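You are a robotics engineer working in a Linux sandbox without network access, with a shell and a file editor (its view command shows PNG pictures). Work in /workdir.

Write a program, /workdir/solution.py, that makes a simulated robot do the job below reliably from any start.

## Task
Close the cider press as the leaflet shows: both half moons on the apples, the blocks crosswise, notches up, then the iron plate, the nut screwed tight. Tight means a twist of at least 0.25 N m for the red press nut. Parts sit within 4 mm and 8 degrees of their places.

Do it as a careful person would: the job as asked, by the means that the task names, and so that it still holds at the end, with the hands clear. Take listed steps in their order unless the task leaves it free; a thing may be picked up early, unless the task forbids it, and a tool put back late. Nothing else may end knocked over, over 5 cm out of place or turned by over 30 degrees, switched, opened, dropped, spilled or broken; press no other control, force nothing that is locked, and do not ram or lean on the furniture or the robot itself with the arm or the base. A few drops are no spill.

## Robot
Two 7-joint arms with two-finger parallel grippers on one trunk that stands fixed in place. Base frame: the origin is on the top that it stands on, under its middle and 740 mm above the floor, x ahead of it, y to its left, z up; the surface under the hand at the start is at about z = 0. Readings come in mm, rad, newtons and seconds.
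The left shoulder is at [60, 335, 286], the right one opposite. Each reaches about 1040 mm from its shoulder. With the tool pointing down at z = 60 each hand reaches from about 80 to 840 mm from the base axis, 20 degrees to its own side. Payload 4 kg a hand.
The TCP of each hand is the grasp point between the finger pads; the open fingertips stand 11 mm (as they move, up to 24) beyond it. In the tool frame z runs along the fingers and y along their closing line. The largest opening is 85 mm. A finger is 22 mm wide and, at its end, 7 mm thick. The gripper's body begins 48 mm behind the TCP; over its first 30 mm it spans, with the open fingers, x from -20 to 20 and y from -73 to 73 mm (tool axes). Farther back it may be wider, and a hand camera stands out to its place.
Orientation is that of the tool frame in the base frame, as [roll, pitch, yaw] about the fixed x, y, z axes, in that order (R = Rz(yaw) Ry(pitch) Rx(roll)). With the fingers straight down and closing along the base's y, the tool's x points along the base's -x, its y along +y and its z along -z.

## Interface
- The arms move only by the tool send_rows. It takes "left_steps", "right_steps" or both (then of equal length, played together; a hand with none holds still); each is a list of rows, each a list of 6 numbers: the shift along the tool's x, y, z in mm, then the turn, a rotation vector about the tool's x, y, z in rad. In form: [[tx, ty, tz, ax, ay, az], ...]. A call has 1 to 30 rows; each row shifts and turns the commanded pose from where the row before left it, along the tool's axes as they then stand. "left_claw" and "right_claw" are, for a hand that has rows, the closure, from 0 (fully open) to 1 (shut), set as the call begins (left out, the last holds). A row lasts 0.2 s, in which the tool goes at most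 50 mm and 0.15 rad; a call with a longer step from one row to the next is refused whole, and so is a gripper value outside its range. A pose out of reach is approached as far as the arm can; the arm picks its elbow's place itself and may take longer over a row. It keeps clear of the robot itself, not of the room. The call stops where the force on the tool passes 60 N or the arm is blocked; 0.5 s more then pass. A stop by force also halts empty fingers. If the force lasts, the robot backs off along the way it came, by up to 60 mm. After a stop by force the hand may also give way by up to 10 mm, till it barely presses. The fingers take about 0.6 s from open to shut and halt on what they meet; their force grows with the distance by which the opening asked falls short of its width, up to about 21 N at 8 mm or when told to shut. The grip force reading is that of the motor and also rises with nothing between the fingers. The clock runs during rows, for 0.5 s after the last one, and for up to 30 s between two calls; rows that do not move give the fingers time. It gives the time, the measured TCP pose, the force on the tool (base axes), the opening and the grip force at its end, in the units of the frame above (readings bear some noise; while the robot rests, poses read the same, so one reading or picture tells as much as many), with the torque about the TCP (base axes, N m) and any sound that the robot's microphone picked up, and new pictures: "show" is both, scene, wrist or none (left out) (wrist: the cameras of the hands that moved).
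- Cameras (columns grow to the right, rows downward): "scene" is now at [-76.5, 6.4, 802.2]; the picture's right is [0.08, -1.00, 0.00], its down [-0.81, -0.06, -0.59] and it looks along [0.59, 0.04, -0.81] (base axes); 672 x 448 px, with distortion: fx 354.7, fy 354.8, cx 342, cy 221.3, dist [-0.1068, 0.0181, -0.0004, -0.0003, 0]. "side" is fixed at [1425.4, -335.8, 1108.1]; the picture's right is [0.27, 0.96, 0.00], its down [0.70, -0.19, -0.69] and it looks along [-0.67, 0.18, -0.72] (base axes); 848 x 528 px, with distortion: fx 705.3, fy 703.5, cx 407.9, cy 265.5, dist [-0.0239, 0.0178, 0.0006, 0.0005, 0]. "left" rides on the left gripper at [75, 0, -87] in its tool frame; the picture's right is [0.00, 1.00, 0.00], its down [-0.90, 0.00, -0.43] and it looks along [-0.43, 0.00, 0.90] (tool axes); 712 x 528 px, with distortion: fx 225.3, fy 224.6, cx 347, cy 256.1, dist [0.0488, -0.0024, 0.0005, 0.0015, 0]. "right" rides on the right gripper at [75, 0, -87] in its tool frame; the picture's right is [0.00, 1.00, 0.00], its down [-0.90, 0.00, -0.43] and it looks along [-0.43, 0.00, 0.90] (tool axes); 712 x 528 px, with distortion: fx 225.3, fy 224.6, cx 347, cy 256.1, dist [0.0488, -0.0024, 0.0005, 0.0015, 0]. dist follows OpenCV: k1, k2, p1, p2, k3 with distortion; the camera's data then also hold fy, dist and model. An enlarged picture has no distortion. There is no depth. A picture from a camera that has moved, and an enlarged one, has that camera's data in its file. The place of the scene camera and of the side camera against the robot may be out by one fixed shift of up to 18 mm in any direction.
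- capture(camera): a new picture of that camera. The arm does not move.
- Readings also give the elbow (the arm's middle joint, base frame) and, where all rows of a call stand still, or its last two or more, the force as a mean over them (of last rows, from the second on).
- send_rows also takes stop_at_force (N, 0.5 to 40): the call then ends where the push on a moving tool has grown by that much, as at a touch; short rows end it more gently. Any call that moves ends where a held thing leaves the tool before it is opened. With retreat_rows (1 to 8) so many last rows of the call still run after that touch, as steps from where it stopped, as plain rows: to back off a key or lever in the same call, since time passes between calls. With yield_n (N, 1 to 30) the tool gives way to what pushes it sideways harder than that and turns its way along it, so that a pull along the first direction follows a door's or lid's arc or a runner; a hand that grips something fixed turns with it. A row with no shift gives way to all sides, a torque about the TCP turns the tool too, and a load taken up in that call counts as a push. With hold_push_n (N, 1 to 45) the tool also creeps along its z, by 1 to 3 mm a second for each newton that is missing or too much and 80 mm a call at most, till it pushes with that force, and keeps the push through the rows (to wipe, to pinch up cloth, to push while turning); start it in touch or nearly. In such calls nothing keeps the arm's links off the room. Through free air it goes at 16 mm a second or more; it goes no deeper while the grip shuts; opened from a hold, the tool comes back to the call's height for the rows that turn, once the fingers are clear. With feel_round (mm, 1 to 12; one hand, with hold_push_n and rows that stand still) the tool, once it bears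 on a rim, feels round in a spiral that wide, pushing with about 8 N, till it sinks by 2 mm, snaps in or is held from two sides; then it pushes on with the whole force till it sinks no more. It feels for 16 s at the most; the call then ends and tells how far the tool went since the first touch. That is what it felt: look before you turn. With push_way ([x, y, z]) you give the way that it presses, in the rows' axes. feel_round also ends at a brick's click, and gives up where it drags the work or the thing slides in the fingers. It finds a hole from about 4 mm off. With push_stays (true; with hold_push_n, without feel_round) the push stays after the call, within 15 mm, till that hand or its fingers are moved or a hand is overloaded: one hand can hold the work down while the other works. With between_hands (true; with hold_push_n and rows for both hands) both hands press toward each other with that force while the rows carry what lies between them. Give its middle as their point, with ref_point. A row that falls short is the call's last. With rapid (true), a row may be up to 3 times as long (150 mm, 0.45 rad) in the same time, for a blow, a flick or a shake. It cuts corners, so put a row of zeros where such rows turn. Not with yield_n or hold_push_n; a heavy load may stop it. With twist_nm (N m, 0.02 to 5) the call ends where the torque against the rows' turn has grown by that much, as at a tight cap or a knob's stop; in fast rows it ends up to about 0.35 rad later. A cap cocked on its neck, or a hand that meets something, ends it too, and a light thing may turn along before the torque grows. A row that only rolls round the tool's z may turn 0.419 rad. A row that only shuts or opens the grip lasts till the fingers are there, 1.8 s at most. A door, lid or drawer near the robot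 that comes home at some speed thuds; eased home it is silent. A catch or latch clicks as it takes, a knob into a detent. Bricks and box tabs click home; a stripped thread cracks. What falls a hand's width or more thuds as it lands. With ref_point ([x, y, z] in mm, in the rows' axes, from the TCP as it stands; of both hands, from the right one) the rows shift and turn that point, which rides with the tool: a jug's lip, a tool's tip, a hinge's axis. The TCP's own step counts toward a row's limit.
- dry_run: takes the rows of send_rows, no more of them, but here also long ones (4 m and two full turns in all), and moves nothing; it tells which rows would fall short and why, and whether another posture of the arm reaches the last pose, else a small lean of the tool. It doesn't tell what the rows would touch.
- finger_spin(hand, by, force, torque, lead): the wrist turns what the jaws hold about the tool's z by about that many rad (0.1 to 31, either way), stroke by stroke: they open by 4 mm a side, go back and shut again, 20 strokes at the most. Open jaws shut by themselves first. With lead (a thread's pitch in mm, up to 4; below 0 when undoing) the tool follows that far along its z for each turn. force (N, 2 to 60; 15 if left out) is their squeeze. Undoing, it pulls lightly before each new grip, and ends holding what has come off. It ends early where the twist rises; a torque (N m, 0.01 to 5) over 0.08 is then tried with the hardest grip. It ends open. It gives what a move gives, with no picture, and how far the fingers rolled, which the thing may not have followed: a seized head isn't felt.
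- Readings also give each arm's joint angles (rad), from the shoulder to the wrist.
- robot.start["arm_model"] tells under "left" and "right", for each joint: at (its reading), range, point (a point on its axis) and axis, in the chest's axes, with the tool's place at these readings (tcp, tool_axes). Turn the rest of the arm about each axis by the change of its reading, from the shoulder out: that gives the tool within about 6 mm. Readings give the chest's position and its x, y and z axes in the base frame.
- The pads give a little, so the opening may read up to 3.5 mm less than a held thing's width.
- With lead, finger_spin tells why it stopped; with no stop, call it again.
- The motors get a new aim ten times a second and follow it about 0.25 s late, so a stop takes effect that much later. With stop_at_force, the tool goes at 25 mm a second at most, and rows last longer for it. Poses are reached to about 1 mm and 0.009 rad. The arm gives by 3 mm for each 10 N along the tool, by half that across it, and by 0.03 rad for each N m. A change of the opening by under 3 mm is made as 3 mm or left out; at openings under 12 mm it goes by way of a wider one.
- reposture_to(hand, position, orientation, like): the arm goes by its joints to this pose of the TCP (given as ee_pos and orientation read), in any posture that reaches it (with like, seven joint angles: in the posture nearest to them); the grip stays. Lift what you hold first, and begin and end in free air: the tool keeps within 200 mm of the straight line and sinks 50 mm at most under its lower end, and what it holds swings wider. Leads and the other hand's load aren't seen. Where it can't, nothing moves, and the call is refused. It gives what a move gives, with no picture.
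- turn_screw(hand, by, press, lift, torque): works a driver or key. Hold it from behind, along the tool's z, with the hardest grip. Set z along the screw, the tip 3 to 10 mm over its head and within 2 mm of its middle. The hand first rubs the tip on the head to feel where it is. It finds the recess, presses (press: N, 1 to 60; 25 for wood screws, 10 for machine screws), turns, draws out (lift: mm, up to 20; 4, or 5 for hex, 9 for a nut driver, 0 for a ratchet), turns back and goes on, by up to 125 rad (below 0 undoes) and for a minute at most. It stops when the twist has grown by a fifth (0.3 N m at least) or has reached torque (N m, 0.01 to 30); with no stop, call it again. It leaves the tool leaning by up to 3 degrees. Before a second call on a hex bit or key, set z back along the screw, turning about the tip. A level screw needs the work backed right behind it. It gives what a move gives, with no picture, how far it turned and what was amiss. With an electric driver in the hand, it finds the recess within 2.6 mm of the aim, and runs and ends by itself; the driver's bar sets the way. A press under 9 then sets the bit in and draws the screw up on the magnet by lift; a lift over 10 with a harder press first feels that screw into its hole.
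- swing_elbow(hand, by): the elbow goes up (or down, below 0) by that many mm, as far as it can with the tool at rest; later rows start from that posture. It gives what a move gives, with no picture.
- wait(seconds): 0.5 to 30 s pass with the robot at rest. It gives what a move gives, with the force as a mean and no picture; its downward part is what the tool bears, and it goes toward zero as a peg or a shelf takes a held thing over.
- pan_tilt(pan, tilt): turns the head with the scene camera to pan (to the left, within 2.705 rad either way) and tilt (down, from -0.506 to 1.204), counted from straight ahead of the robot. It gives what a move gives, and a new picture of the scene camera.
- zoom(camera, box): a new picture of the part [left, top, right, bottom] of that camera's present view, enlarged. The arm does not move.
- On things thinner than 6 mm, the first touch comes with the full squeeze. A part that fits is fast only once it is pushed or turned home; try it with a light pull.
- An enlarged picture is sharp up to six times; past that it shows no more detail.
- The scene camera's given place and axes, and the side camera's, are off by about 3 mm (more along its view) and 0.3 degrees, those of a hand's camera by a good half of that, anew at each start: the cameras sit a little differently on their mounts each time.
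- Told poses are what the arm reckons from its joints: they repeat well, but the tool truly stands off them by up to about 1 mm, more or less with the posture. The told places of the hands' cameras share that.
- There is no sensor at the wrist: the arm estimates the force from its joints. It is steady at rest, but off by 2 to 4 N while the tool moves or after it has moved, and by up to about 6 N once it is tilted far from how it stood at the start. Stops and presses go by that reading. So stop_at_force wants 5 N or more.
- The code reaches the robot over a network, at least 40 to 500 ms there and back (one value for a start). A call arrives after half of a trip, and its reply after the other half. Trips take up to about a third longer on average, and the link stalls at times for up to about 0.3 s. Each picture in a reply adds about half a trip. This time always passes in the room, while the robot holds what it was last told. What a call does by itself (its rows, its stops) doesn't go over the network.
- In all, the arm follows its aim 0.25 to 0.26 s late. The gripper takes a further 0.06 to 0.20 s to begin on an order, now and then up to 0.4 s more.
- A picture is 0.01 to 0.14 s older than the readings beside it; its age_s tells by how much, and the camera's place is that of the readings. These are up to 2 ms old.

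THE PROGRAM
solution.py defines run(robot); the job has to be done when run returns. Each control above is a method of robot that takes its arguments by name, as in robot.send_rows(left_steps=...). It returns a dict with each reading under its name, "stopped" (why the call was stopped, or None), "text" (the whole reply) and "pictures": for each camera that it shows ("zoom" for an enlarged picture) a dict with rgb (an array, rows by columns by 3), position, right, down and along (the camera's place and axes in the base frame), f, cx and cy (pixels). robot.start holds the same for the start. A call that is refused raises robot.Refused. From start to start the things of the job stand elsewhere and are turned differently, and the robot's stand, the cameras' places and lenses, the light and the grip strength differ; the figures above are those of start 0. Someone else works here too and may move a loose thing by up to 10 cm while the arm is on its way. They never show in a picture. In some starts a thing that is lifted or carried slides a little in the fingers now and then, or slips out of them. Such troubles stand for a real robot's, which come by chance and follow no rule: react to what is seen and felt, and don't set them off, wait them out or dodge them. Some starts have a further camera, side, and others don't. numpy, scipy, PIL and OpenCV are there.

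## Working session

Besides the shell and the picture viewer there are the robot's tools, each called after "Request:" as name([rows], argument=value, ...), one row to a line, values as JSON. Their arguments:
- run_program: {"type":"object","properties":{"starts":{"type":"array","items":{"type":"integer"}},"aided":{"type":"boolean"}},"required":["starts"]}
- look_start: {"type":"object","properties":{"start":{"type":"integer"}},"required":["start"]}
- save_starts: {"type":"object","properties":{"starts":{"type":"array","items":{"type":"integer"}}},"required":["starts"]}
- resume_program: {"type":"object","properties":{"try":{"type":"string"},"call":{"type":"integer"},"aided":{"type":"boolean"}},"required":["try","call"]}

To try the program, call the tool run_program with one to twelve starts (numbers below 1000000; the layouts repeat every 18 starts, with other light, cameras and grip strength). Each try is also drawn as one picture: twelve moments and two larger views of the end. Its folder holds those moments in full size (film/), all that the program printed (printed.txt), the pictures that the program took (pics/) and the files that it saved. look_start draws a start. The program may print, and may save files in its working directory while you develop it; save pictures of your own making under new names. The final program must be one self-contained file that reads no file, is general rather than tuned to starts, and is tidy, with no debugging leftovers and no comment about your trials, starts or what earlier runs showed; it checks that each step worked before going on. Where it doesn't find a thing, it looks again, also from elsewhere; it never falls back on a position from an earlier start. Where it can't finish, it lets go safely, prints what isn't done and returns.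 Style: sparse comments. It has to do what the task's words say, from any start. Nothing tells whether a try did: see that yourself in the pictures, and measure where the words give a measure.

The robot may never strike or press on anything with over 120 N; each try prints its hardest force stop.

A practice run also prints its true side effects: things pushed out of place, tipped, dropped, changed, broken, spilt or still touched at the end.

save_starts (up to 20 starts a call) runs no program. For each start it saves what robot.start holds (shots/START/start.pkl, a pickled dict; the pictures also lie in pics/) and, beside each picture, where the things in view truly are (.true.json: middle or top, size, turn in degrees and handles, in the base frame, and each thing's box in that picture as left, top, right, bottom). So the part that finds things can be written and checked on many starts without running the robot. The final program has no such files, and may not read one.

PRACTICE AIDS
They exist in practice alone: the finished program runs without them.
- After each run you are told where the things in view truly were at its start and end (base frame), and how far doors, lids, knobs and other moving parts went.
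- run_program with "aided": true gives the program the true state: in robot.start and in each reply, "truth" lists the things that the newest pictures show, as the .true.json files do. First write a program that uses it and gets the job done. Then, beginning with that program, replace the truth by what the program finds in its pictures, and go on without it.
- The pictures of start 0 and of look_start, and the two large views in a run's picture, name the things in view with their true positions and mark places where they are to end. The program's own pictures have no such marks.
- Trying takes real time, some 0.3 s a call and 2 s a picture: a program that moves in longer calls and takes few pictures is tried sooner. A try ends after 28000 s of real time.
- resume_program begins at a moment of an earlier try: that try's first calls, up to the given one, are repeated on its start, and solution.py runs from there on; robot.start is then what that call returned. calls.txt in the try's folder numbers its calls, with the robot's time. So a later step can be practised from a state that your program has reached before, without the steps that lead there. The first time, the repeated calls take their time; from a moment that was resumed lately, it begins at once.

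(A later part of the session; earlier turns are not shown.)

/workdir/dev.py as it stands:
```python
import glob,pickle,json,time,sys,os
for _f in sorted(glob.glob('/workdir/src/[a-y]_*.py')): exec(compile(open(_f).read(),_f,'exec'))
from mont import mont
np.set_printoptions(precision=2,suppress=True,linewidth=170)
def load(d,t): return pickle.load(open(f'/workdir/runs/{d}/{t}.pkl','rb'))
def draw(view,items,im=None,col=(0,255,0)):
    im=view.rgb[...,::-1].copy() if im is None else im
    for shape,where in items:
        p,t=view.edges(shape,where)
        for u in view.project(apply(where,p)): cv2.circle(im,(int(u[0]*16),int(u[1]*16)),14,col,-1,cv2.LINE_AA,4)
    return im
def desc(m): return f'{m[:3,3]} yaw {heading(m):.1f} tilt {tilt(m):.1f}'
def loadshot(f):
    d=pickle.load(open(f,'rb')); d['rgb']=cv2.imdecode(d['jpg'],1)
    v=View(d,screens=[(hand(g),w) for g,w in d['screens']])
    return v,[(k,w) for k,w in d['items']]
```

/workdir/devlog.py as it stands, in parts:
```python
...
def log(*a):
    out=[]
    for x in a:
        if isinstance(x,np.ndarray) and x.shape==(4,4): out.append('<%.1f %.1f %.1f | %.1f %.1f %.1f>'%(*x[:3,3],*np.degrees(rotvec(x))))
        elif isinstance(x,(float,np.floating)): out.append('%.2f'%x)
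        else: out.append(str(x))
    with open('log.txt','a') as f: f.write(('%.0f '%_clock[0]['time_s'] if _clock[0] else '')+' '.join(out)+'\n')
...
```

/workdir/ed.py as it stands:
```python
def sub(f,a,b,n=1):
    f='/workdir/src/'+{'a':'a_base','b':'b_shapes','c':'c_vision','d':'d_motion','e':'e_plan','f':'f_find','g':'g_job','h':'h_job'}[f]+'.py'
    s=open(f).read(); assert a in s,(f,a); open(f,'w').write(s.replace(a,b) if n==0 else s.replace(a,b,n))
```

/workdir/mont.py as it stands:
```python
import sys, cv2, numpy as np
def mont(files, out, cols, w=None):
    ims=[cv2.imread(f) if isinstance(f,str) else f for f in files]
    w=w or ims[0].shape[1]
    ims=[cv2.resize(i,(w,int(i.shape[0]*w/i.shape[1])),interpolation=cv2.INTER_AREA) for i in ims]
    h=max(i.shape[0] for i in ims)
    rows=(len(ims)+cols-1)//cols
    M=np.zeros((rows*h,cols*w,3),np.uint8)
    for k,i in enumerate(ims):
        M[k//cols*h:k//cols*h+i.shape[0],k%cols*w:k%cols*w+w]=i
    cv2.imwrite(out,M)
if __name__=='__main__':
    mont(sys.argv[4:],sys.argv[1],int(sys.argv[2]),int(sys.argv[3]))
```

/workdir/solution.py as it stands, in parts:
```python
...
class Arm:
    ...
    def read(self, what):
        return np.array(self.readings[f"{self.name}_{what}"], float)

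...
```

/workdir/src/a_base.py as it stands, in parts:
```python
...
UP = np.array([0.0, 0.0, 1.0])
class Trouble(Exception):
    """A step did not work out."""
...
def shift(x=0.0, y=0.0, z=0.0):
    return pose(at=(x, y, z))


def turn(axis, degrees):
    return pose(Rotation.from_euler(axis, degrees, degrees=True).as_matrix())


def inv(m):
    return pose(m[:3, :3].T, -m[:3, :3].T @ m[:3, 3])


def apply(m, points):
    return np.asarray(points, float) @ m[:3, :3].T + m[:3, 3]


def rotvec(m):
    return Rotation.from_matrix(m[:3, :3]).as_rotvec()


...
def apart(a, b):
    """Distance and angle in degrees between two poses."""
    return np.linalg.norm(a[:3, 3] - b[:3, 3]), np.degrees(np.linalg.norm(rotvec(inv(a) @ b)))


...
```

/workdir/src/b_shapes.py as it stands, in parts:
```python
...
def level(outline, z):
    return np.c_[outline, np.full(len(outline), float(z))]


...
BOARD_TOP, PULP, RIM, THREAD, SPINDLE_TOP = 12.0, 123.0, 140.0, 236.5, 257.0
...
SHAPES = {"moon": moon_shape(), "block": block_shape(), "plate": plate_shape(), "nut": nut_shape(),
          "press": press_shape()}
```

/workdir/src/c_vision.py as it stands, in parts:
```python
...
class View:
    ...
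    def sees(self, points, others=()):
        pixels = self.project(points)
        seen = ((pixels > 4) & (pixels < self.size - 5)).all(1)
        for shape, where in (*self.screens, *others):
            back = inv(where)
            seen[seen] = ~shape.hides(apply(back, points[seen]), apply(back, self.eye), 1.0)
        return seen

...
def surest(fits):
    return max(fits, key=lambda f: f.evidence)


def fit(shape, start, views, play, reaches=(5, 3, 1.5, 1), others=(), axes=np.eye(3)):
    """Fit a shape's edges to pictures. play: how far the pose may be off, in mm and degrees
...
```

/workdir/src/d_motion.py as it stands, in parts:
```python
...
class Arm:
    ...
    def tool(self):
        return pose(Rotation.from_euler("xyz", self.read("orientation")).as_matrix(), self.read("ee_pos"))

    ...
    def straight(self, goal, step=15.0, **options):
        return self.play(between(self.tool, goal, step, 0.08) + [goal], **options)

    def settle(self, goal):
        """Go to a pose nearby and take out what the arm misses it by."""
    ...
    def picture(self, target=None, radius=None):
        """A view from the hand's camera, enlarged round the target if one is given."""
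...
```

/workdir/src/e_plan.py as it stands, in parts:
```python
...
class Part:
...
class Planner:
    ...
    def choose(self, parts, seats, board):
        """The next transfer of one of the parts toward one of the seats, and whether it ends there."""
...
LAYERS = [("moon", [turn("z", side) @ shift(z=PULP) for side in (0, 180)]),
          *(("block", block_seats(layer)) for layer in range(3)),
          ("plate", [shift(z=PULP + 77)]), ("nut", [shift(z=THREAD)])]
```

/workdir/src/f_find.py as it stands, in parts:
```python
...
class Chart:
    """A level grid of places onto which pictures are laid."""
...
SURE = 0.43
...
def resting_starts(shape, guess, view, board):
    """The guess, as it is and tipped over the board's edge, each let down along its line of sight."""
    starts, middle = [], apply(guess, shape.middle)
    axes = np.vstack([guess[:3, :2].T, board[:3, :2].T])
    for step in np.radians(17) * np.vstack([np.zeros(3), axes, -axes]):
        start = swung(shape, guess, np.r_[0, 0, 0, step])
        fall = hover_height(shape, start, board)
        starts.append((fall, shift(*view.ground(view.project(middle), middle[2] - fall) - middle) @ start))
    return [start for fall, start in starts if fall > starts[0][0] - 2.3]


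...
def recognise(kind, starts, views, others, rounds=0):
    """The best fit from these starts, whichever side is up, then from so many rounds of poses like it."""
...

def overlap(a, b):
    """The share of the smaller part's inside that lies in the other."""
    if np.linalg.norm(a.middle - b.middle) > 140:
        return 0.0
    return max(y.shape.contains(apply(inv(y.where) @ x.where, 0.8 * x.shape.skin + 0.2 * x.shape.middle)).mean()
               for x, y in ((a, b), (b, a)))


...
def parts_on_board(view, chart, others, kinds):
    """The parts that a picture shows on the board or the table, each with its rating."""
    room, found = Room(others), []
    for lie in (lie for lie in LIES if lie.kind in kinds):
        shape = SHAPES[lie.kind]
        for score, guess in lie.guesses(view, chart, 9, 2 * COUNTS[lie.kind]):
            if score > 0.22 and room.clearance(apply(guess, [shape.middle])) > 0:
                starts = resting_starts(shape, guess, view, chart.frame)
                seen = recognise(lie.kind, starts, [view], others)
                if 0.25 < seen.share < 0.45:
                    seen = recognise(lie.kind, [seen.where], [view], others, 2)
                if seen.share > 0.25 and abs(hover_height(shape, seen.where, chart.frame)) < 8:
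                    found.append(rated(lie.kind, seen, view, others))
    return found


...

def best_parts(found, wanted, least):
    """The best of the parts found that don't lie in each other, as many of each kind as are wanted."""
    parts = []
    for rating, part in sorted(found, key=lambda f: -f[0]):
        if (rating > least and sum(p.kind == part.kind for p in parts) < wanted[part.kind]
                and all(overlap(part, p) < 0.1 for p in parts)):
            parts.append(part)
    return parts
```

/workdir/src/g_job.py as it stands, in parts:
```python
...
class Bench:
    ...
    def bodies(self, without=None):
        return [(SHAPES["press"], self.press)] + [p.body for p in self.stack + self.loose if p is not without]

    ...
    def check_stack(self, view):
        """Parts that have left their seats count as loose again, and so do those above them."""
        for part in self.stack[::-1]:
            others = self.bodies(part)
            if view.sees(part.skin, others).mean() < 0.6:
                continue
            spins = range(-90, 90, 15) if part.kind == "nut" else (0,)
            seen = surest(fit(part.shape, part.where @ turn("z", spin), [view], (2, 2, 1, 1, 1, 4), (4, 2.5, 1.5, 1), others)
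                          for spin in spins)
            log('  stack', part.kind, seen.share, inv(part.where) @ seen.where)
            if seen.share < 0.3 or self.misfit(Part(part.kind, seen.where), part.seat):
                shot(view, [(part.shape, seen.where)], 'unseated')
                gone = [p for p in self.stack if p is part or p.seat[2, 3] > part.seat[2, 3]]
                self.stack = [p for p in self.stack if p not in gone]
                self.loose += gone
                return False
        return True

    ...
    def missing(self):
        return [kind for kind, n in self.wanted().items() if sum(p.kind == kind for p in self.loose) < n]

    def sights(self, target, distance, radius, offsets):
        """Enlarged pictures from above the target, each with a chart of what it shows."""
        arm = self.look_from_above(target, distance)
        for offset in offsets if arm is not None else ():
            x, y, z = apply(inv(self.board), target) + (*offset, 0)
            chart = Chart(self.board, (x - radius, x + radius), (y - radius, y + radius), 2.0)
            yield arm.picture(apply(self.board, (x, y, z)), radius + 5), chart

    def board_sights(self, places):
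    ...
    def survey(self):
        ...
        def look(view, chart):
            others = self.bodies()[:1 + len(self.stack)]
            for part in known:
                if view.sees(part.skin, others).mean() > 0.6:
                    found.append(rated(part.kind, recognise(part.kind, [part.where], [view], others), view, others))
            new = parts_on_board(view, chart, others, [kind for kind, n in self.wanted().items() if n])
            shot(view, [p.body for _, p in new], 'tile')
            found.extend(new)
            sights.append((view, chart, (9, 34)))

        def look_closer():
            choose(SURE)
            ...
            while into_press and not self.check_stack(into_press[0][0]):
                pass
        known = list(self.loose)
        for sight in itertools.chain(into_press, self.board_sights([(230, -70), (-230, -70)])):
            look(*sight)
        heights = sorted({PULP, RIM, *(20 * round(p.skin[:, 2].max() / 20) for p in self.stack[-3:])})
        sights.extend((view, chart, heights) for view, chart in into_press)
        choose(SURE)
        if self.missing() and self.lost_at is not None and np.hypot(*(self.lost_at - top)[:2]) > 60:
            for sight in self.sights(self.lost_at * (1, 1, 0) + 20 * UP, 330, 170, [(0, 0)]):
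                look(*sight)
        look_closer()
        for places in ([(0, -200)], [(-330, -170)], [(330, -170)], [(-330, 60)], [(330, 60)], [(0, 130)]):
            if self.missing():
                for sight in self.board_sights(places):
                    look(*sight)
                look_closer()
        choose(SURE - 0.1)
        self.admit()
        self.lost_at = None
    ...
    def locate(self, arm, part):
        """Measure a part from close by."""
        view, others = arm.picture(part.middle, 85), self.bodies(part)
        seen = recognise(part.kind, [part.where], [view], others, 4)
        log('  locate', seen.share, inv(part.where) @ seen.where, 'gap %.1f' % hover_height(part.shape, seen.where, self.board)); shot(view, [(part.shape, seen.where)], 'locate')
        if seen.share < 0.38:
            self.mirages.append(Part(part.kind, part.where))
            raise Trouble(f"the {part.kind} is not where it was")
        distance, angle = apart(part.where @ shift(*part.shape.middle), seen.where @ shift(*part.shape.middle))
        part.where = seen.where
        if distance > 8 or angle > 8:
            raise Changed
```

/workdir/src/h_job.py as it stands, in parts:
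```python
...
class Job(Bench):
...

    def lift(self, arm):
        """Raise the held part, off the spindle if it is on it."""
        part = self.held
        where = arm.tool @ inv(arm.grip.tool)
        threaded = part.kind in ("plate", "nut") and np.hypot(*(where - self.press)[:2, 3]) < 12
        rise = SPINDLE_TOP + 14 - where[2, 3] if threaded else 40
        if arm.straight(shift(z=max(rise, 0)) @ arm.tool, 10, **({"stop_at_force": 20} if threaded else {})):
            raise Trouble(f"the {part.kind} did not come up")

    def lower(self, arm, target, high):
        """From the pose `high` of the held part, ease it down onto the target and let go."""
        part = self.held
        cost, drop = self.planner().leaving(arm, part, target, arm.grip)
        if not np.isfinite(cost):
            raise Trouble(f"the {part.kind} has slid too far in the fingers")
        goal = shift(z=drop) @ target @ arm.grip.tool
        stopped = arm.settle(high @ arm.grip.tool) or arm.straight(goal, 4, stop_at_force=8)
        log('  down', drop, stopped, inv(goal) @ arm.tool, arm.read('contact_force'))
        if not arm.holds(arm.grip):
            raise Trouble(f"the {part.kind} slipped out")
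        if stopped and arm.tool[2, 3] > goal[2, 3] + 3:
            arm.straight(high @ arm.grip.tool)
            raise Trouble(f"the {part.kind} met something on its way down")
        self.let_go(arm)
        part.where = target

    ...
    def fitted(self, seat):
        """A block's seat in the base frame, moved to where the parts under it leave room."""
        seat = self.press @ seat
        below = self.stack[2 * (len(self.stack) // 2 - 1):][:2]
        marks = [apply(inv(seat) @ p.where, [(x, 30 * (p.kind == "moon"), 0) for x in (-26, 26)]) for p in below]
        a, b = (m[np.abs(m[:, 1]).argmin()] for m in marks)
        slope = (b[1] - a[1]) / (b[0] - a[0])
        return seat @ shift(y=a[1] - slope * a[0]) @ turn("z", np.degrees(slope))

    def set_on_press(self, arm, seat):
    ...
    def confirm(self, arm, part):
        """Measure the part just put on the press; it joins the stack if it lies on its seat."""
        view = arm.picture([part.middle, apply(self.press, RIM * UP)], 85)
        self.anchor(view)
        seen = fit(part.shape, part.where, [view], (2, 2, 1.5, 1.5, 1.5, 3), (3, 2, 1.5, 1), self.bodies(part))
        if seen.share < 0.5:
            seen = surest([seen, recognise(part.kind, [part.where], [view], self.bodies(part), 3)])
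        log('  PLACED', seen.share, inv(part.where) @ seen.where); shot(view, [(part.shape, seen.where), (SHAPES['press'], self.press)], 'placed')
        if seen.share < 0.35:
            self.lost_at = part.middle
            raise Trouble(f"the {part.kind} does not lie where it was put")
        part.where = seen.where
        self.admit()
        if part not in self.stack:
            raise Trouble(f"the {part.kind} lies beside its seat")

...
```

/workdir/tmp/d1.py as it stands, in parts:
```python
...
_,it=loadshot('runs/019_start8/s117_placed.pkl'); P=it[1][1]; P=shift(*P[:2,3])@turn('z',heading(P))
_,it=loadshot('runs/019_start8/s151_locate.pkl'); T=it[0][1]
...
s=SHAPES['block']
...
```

View /workdir/tmp/a.png

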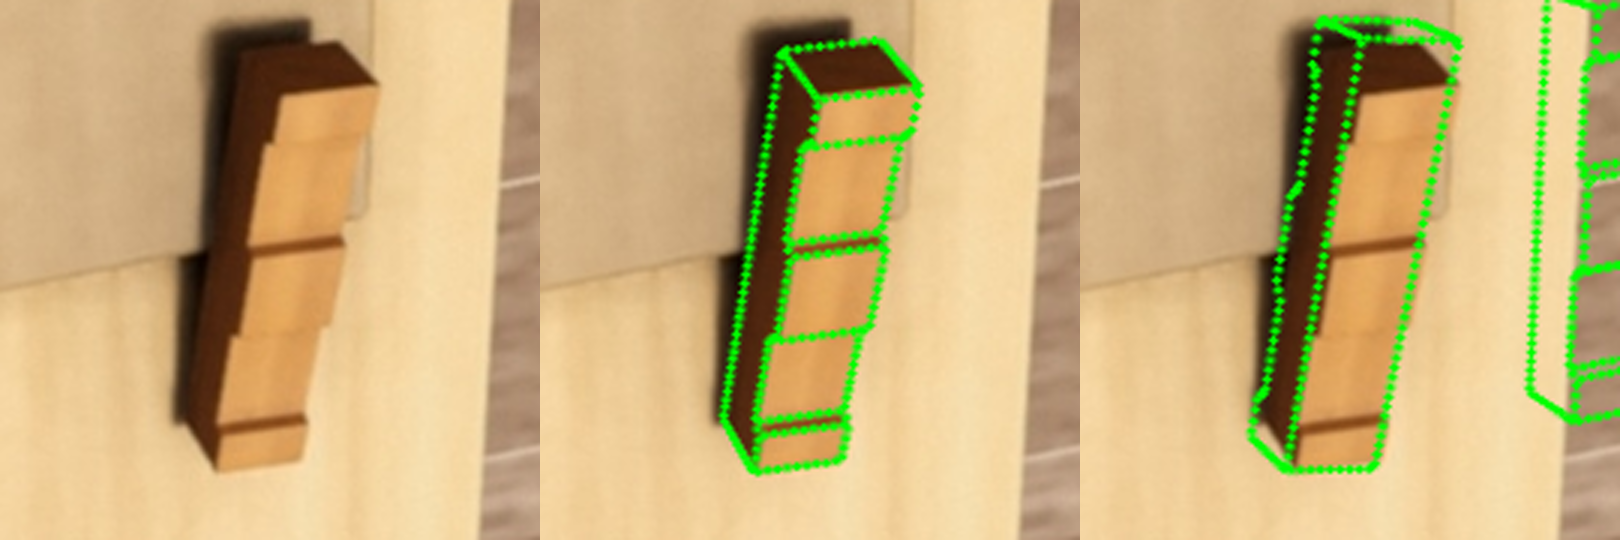

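```bash
cd /workdir && cat ed.py && cp -r src tmp/src_019 && cat > tmp/e1.py <<'E'
from ed import sub
sub('f',"if fall > starts[0][0] - 2.3]","if fall > starts[0][0] - 5]")
sub('f',"""                if 0.25 < seen.share < 0.45:
                    seen = recognise(lie.kind, [seen.where], [view], others, 2)
                if seen.share > 0.25 and""","""                if 0.2 < seen.share < 0.45:
                    seen = recognise(lie.kind, [seen.where], [view], others, 2)
                if seen.share > 0.2 and""")
sub('f',"""def best_parts(""","""def conceals(view, front, back):
    \"\"\"Whether one part would hide most of another in a picture.\"\"\"
    return view.sees(back.skin, [front.body]).sum() < 0.5 * view.sees(back.skin).sum()


def best_parts(""")
sub('g',"""                    found.extend(new)
                choose(SURE)

""","""                    found.extend(f for f in new if not any(conceals(view, f[1], p) for p in self.loose))
                choose(SURE)

        def leads():
            if self.lost_at is not None:
                yield self.lost_at
            for _, part in sorted(found, key=lambda f: -f[0]):
                if part.kind in self.missing() and all(overlap(part, p) < 0.1 for p in self.loose):
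                    yield part.middle

""")
sub('g',"""        if self.missing() and self.lost_at is not None and np.hypot(*(self.lost_at - top)[:2]) > 60:
            for sight in self.sights(self.lost_at * (1, 1, 0) + 20 * UP, 330, 170, [(0, 0)]):
                look(*sight)
""","""        visited = [top]
        for place in leads():
            if self.missing() and len(visited) < 5 and all(np.hypot(*(place - v)[:2]) > 60 for v in visited):
                visited.append(place)
                log('  lead', place, self.missing())
                for sight in self.sights(place * (1, 1, 0) + 20 * UP, 300, 150, [(0, 0)]):
                    look(*sight)
                choose(SURE)
""")
sub('g',"""            x, y, z = apply(inv(self.board), target) + (*offset, 0)
            chart = Chart(self.board, (x - radius, x + radius), (y - radius, y + radius), 2.0)
            yield arm.picture(apply(self.board, (x, y, z)), radius + 5), chart
""","""            middle = target + self.board[:3, :2] @ offset
            yield arm.picture(middle, radius + 5), self.chart(middle, radius)
""")
sub('g',"""    def sights(self,""","""    def chart(self, middle, radius):
        x, y, _ = apply(inv(self.board), middle)
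        return Chart(self.board, (x - radius, x + radius), (y - radius, y + radius), 2.0)

    def sights(self,""")
sub('g',"""        seen = recognise(part.kind, [part.where], [view], others, 4)
""","""        afresh = parts_on_board(view, self.chart(part.middle, 130), others, [part.kind])
        seen = recognise(part.kind, [part.where] + [p.where for rating, p in afresh if rating > SURE], [view], others, 4)
""")
sub('g',"""            seen = surest(fit(part.shape, part.where @ turn("z", spin), [view], (2, 2, 1, 1, 1, 4), (4, 2.5, 1.5, 1), others)
                          for spin in spins)
""","""            seen = surest(fit_seated(part, view, others, spin) for spin in spins)
""")
sub('h',"""        seen = fit(part.shape, part.where, [view], (2, 2, 1.5, 1.5, 1.5, 3), (3, 2, 1.5, 1), self.bodies(part))
        if seen.share < 0.5:
""","""        seen = fit_seated(part, view, self.bodies(part))
        if seen.share < 0.42:
""")
sub('f',"""def overlap(a, b):""","""def fit_seated(part, view, others, spin=0):
    \"\"\"The fit of a part that was laid level. A block can't roll in its notches.\"\"\"
    start = part.where @ turn("z", spin)
    play = (2, 2, 1.5, 0.1 if part.kind == "block" else 1.5, 1.5, 3)
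    return surest(fit(part.shape, start, [view], play, reaches, others, start[:3, :3])
                  for reaches in ((4, 2.5, 1.5, 1), (2, 1.5, 1)))


def overlap(a, b):""")
sub('h',"""        a, b = (m[np.abs(m[:, 1]).argmin()] for m in marks)
""","""        a, b = (m[np.abs(m[:, 1]).argmin()] for m in marks)
        for mark in (a, b):
            mark[1] -= np.clip(mark[1], -0.6, 0.6)
""")
sub('h',"""        stopped = arm.settle(high @ arm.grip.tool) or arm.straight(goal, 4, stop_at_force=8)
""","""        stopped = arm.settle(high @ arm.grip.tool)
        for height in (7, 0):
            stopped = stopped or arm.straight(shift(z=height) @ goal, 4, stop_at_force=8)
""")
sub('h',"""arm.tool[2, 3] > goal[2, 3] + 3:""","""arm.tool[2, 3] > goal[2, 3] + (8 if self.threaded(arm) else 3):""")
sub('h',"""    def lift(self, arm):
        \"\"\"Raise the held part, off the spindle if it is on it.\"\"\"
        part = self.held
        where = arm.tool @ inv(arm.grip.tool)
        threaded = part.kind in ("plate", "nut") and np.hypot(*(where - self.press)[:2, 3]) < 12
        rise = SPINDLE_TOP + 14 - where[2, 3] if threaded else 40
        if arm.straight(shift(z=max(rise, 0)) @ arm.tool, 10, **({"stop_at_force": 20} if threaded else {})):
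            raise Trouble(f"the {part.kind} did not come up")
""","""    def threaded(self, arm):
        \"\"\"Whether the held part is on the spindle or right over it.\"\"\"
        where = arm.tool @ inv(arm.grip.tool)
        return self.held.kind in ("plate", "nut") and np.hypot(*(where - self.press)[:2, 3]) < 12

    def lift(self, arm):
        \"\"\"Raise the held part, off the spindle if it is on it.\"\"\"
        if self.threaded(arm):
            rise = max(SPINDLE_TOP + 14 - (arm.tool @ inv(arm.grip.tool))[2, 3], 0)
            stopped = arm.straight(shift(z=rise) @ arm.tool, 10, stop_at_force=20)
        else:
            stopped = arm.straight(shift(z=40) @ arm.tool, 10)
        if stopped:
            raise Trouble(f"the {self.held.kind} did not come up")
""")
E
./py tmp/e1.py && ./py tmp/d1.py | head -3 && cat > tmp/d2.py <<'E'
from dev import *
import glob
for f in sorted(glob.glob('runs/019_*/s*_placed.pkl')):
    v,items=loadshot(f); k,w=items[0]; P=items[1][1]
    if k!='block': continue
    loc=inv(P)@w
    seats=[s@turn('z',a) for _,ss in LAYERS[1:4] for s in ss for a in (0,180)]
    seat=min(seats,key=lambda s:apart(s,loc)[0]+apart(s,loc)[1]/10)
    layer=int(round((seat[2,3]-148)/20))
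    others=[(SHAPES['press'],P)]
    r=fit_seated(Part(k,P@seat),v,others)
    o=inv(P@seat)@r.where; o0=inv(P@seat)@w
    print(f[9:21],layer,'%.2f'%r.share,o[:3,3],np.degrees(rotvec(o)),' was',o0[:3,3],np.degrees(rotvec(o0)))
E
./py tmp/d2.py
```

```text
def sub(f,a,b,n=1):
    f='/workdir/src/'+{'a':'a_base','b':'b_shapes','c':'c_vision','d':'d_motion','e':'e_plan','f':'f_find','g':'g_job','h':'h_job'}[f]+'.py'
    s=open(f).read(); assert a in s,(f,a); open(f,'w').write(s.replace(a,b) if n==0 else s.replace(a,b,n))
[ 659.68 -177.86   23.1 ] yaw -94.5 tilt 14.2 [-348.21 -184.49   23.1 ]
true 0.39632064524435895 51.093474286075754 [ 660.23 -177.14   22.38] yaw -94.0 tilt 14.2
0.3 [ 662.18 -172.65   21.  ] yaw -101.9 tilt 0.0 6 -> 0.23 9 [ 658.5  -172.38   23.5 ] yaw -101.3 tilt 178.9 -> 0.24 10 [ 658.4  -172.64   23.44] yaw -100.8 tilt 178.8
start0/s027_ 0 0.58 [ 0.23 -0.58 -0.04] [-0.    0.31 -0.35]  was [ 0.24 -0.57 -0.04] [ 0.05  0.31 -0.36]
start0/s033_ 0 0.57 [ 0.44 -0.35 -0.14] [-0.    0.36 -0.58]  was [ 0.44 -0.35 -0.12] [-0.    0.36 -0.58]
start0/s039_ 1 0.49 [-0.45  1.34 -0.1 ] [-0.    0.22  0.28]  was [-0.64  0.74  0.8 ] [-4.4   2.35  0.32]
start0/s057_ 1 0.61 [-0.73 -0.25 -0.2 ] [0.   0.25 0.42]  was [-0.72 -0.25 -0.16] [0.02 0.23 0.42]
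start0/s063_ 2 0.56 [-0.3   0.12 -0.21] [ 0.   -0.48 -1.3 ]  was [-0.28  0.13 -0.18] [-0.04 -0.49 -1.34]
start0/s081_ 2 0.60 [-0.16 -0.64 -0.24] [ 0.  -0.4 -1.1]  was [-0.15 -0.64 -0.26] [ 0.03 -0.38 -1.18]
start4/s037_ 0 0.48 [-0.47  0.87 -0.08] [-0.   -0.22  0.13]  was [-0.41  0.79  0.72] [-0.65 -2.53  0.12]
start4/s043_ 0 0.60 [ 0.26  0.34 -0.15] [0.   0.35 1.11]  was [ 0.26  0.31 -0.14] [-0.09  0.34  1.12]
start4/s049_ 1 0.47 [ 0.14 -0.36  0.53] [-0.    0.23 -0.05]  was [-0.76 -1.06  0.96] [-4.7  -2.45  0.03]
start4/s065_ 1 0.59 [-0.36 -0.7  -0.01] [ 0.   -0.2   0.04]  was [-0.36 -0.71 -0.  ] [ 0.05 -0.2   0.03]
start4/s071_ 2 0.54 [-0.02 -0.34 -0.14] [ 0.    0.06 -0.7 ]  was [-0.05 -0.36 -0.16] [-0.03  0.04 -0.72]
start4/s081_ 2 0.56 [-0.56 -0.37  0.07] [ 0.   -0.26 -0.51]  was [-0.56 -0.41  0.13] [-0.04 -0.23 -0.5 ]
start5/s027_ 0 0.55 [ 1.09  0.35 -0.01] [0.   0.14 0.23]  was [1.1  0.34 0.  ] [0.   0.14 0.25]
start5/s033_ 0 0.60 [-0.77 -0.39 -0.07] [-0.   -0.36  0.27]  was [-0.77 -0.37 -0.05] [ 0.08 -0.38  0.28]
start5/s039_ 1 0.55 [ 0.26 -1.16  0.11] [ 0.   -0.16 -0.51]  was [ 0.28 -1.17  0.05] [ 0.01 -0.22 -0.51]
start5/s045_ 1 0.60 [ 0.19  0.98 -0.21] [ 0.   -0.31 -0.51]  was [ 0.2  1.  -0.2] [-0.02 -0.29 -0.51]
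start5/s051_ 2 0.65 [ 0.81  0.1  -0.08] [0.   0.28 0.7 ]  was [ 0.81  0.09 -0.06] [-0.02  0.29  0.71]
start5/s057_ 2 0.57 [ 0.28  0.27 -0.  ] [0.   0.32 0.56]  was [0.27 0.26 0.  ] [-0.    0.32  0.58]
start6/s058_ 0 0.58 [ 0.11  0.03 -0.09] [-0.   -0.23  0.37]  was [ 0.11  0.04 -0.09] [ 0.03 -0.24  0.37]
start6/s064_ 0 0.55 [-1.06  0.1   0.3 ] [ 0.   -0.33 -0.09]  was [-1.05  0.12  0.29] [ 0.02 -0.32 -0.1 ]
start6/s073_ 1 0.57 [ 0.84 -0.34  0.19] [0.   0.04 1.15]  was [ 0.87 -0.33  0.19] [-0.02  0.14  1.23]
start6/s079_ 1 0.56 [-0.26  1.01  0.18] [0.   0.33 1.25]  was [-0.26  1.04  0.22] [-0.07  0.35  1.41]
start6/s085_ 2 0.63 [ 0.18  1.05 -0.25] [-0.   -0.45  0.63]  was [ 0.19  1.06 -0.26] [-0.05 -0.49  0.65]
start6/s126_ 2 0.57 [-0.11  1.42  0.39] [-0.   -0.51  0.07]  was [-0.1   1.44  0.39] [-0.07 -0.53  0.1 ]
start7/s027_ 0 0.55 [-0.02 -0.22 -0.33] [-0.    0.31 -0.35]  was [-0.04 -0.22 -0.32] [ 0.06  0.31 -0.36]
start7/s036_ 0 0.53 [ 0.09 -0.39  0.08] [ 0.   -0.31 -0.49]  was [ 0.09 -0.39  0.09] [ 0.04 -0.34 -0.54]
start7/s042_ 1 0.43 [0.08 0.2  0.54] [-0.    0.22  0.06]  was [-0.8  -0.01  1.31] [-1.39 -2.1   0.11]
start7/s048_ 1 0.50 [-0.25  0.25  0.1 ] [-0.   -0.1   0.13]  was [-0.02 -0.48  0.99] [-4.21 -1.9   0.04]
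start7/s066_ 2 0.57 [-0.44 -0.45 -0.16] [-0.    0.45 -1.28]  was [-0.44 -0.47 -0.16] [ 0.03  0.44 -1.39]
start7/s072_ 2 0.41 [ 0.29 -0.38 -0.23] [ 0.   -0.14 -0.75]  was [ 0.27 -1.17 -0.15] [ 0.12 -0.31 -2.17]
start8/s046_ 0 0.57 [-0.21  0.21  0.17] [-0.   -0.28  0.95]  was [-0.2   0.19  0.17] [-0.06 -0.28  0.96]
start8/s083_ 0 0.38 [-0.51 -0.49  0.67] [0.   0.19 0.38]  was [-1.2  -0.42  1.53] [ 0.46 -2.16  0.5 ]
start8/s089_ 1 0.48 [-0.18  0.64  0.07] [-0.   -0.2   0.83]  was [0.03 0.68 1.17] [ 0.39 -1.95  0.9 ]
start8/s095_ 1 0.51 [ 0.35 -0.83  0.08] [0.   0.07 1.11]  was [ 0.3  -0.85  0.13] [0.04 0.04 1.24]
start8/s117_ 2 0.58 [-0.37 -0.12  0.1 ] [ 0.   -0.3  -0.52]  was [-0.37 -0.09  0.07] [ 0.02 -0.32 -0.54]
start8/s156_ 2 0.54 [-1.21  0.02  0.12] [-0.    0.18 -0.21]  was [-1.21  0.    0.13] [-0.03  0.21 -0.23]
```

```bash
cd /workdir && ./mk && ./py -c "import ast;ast.parse(open('solution.py').read())"
```

```text
(no output)
```

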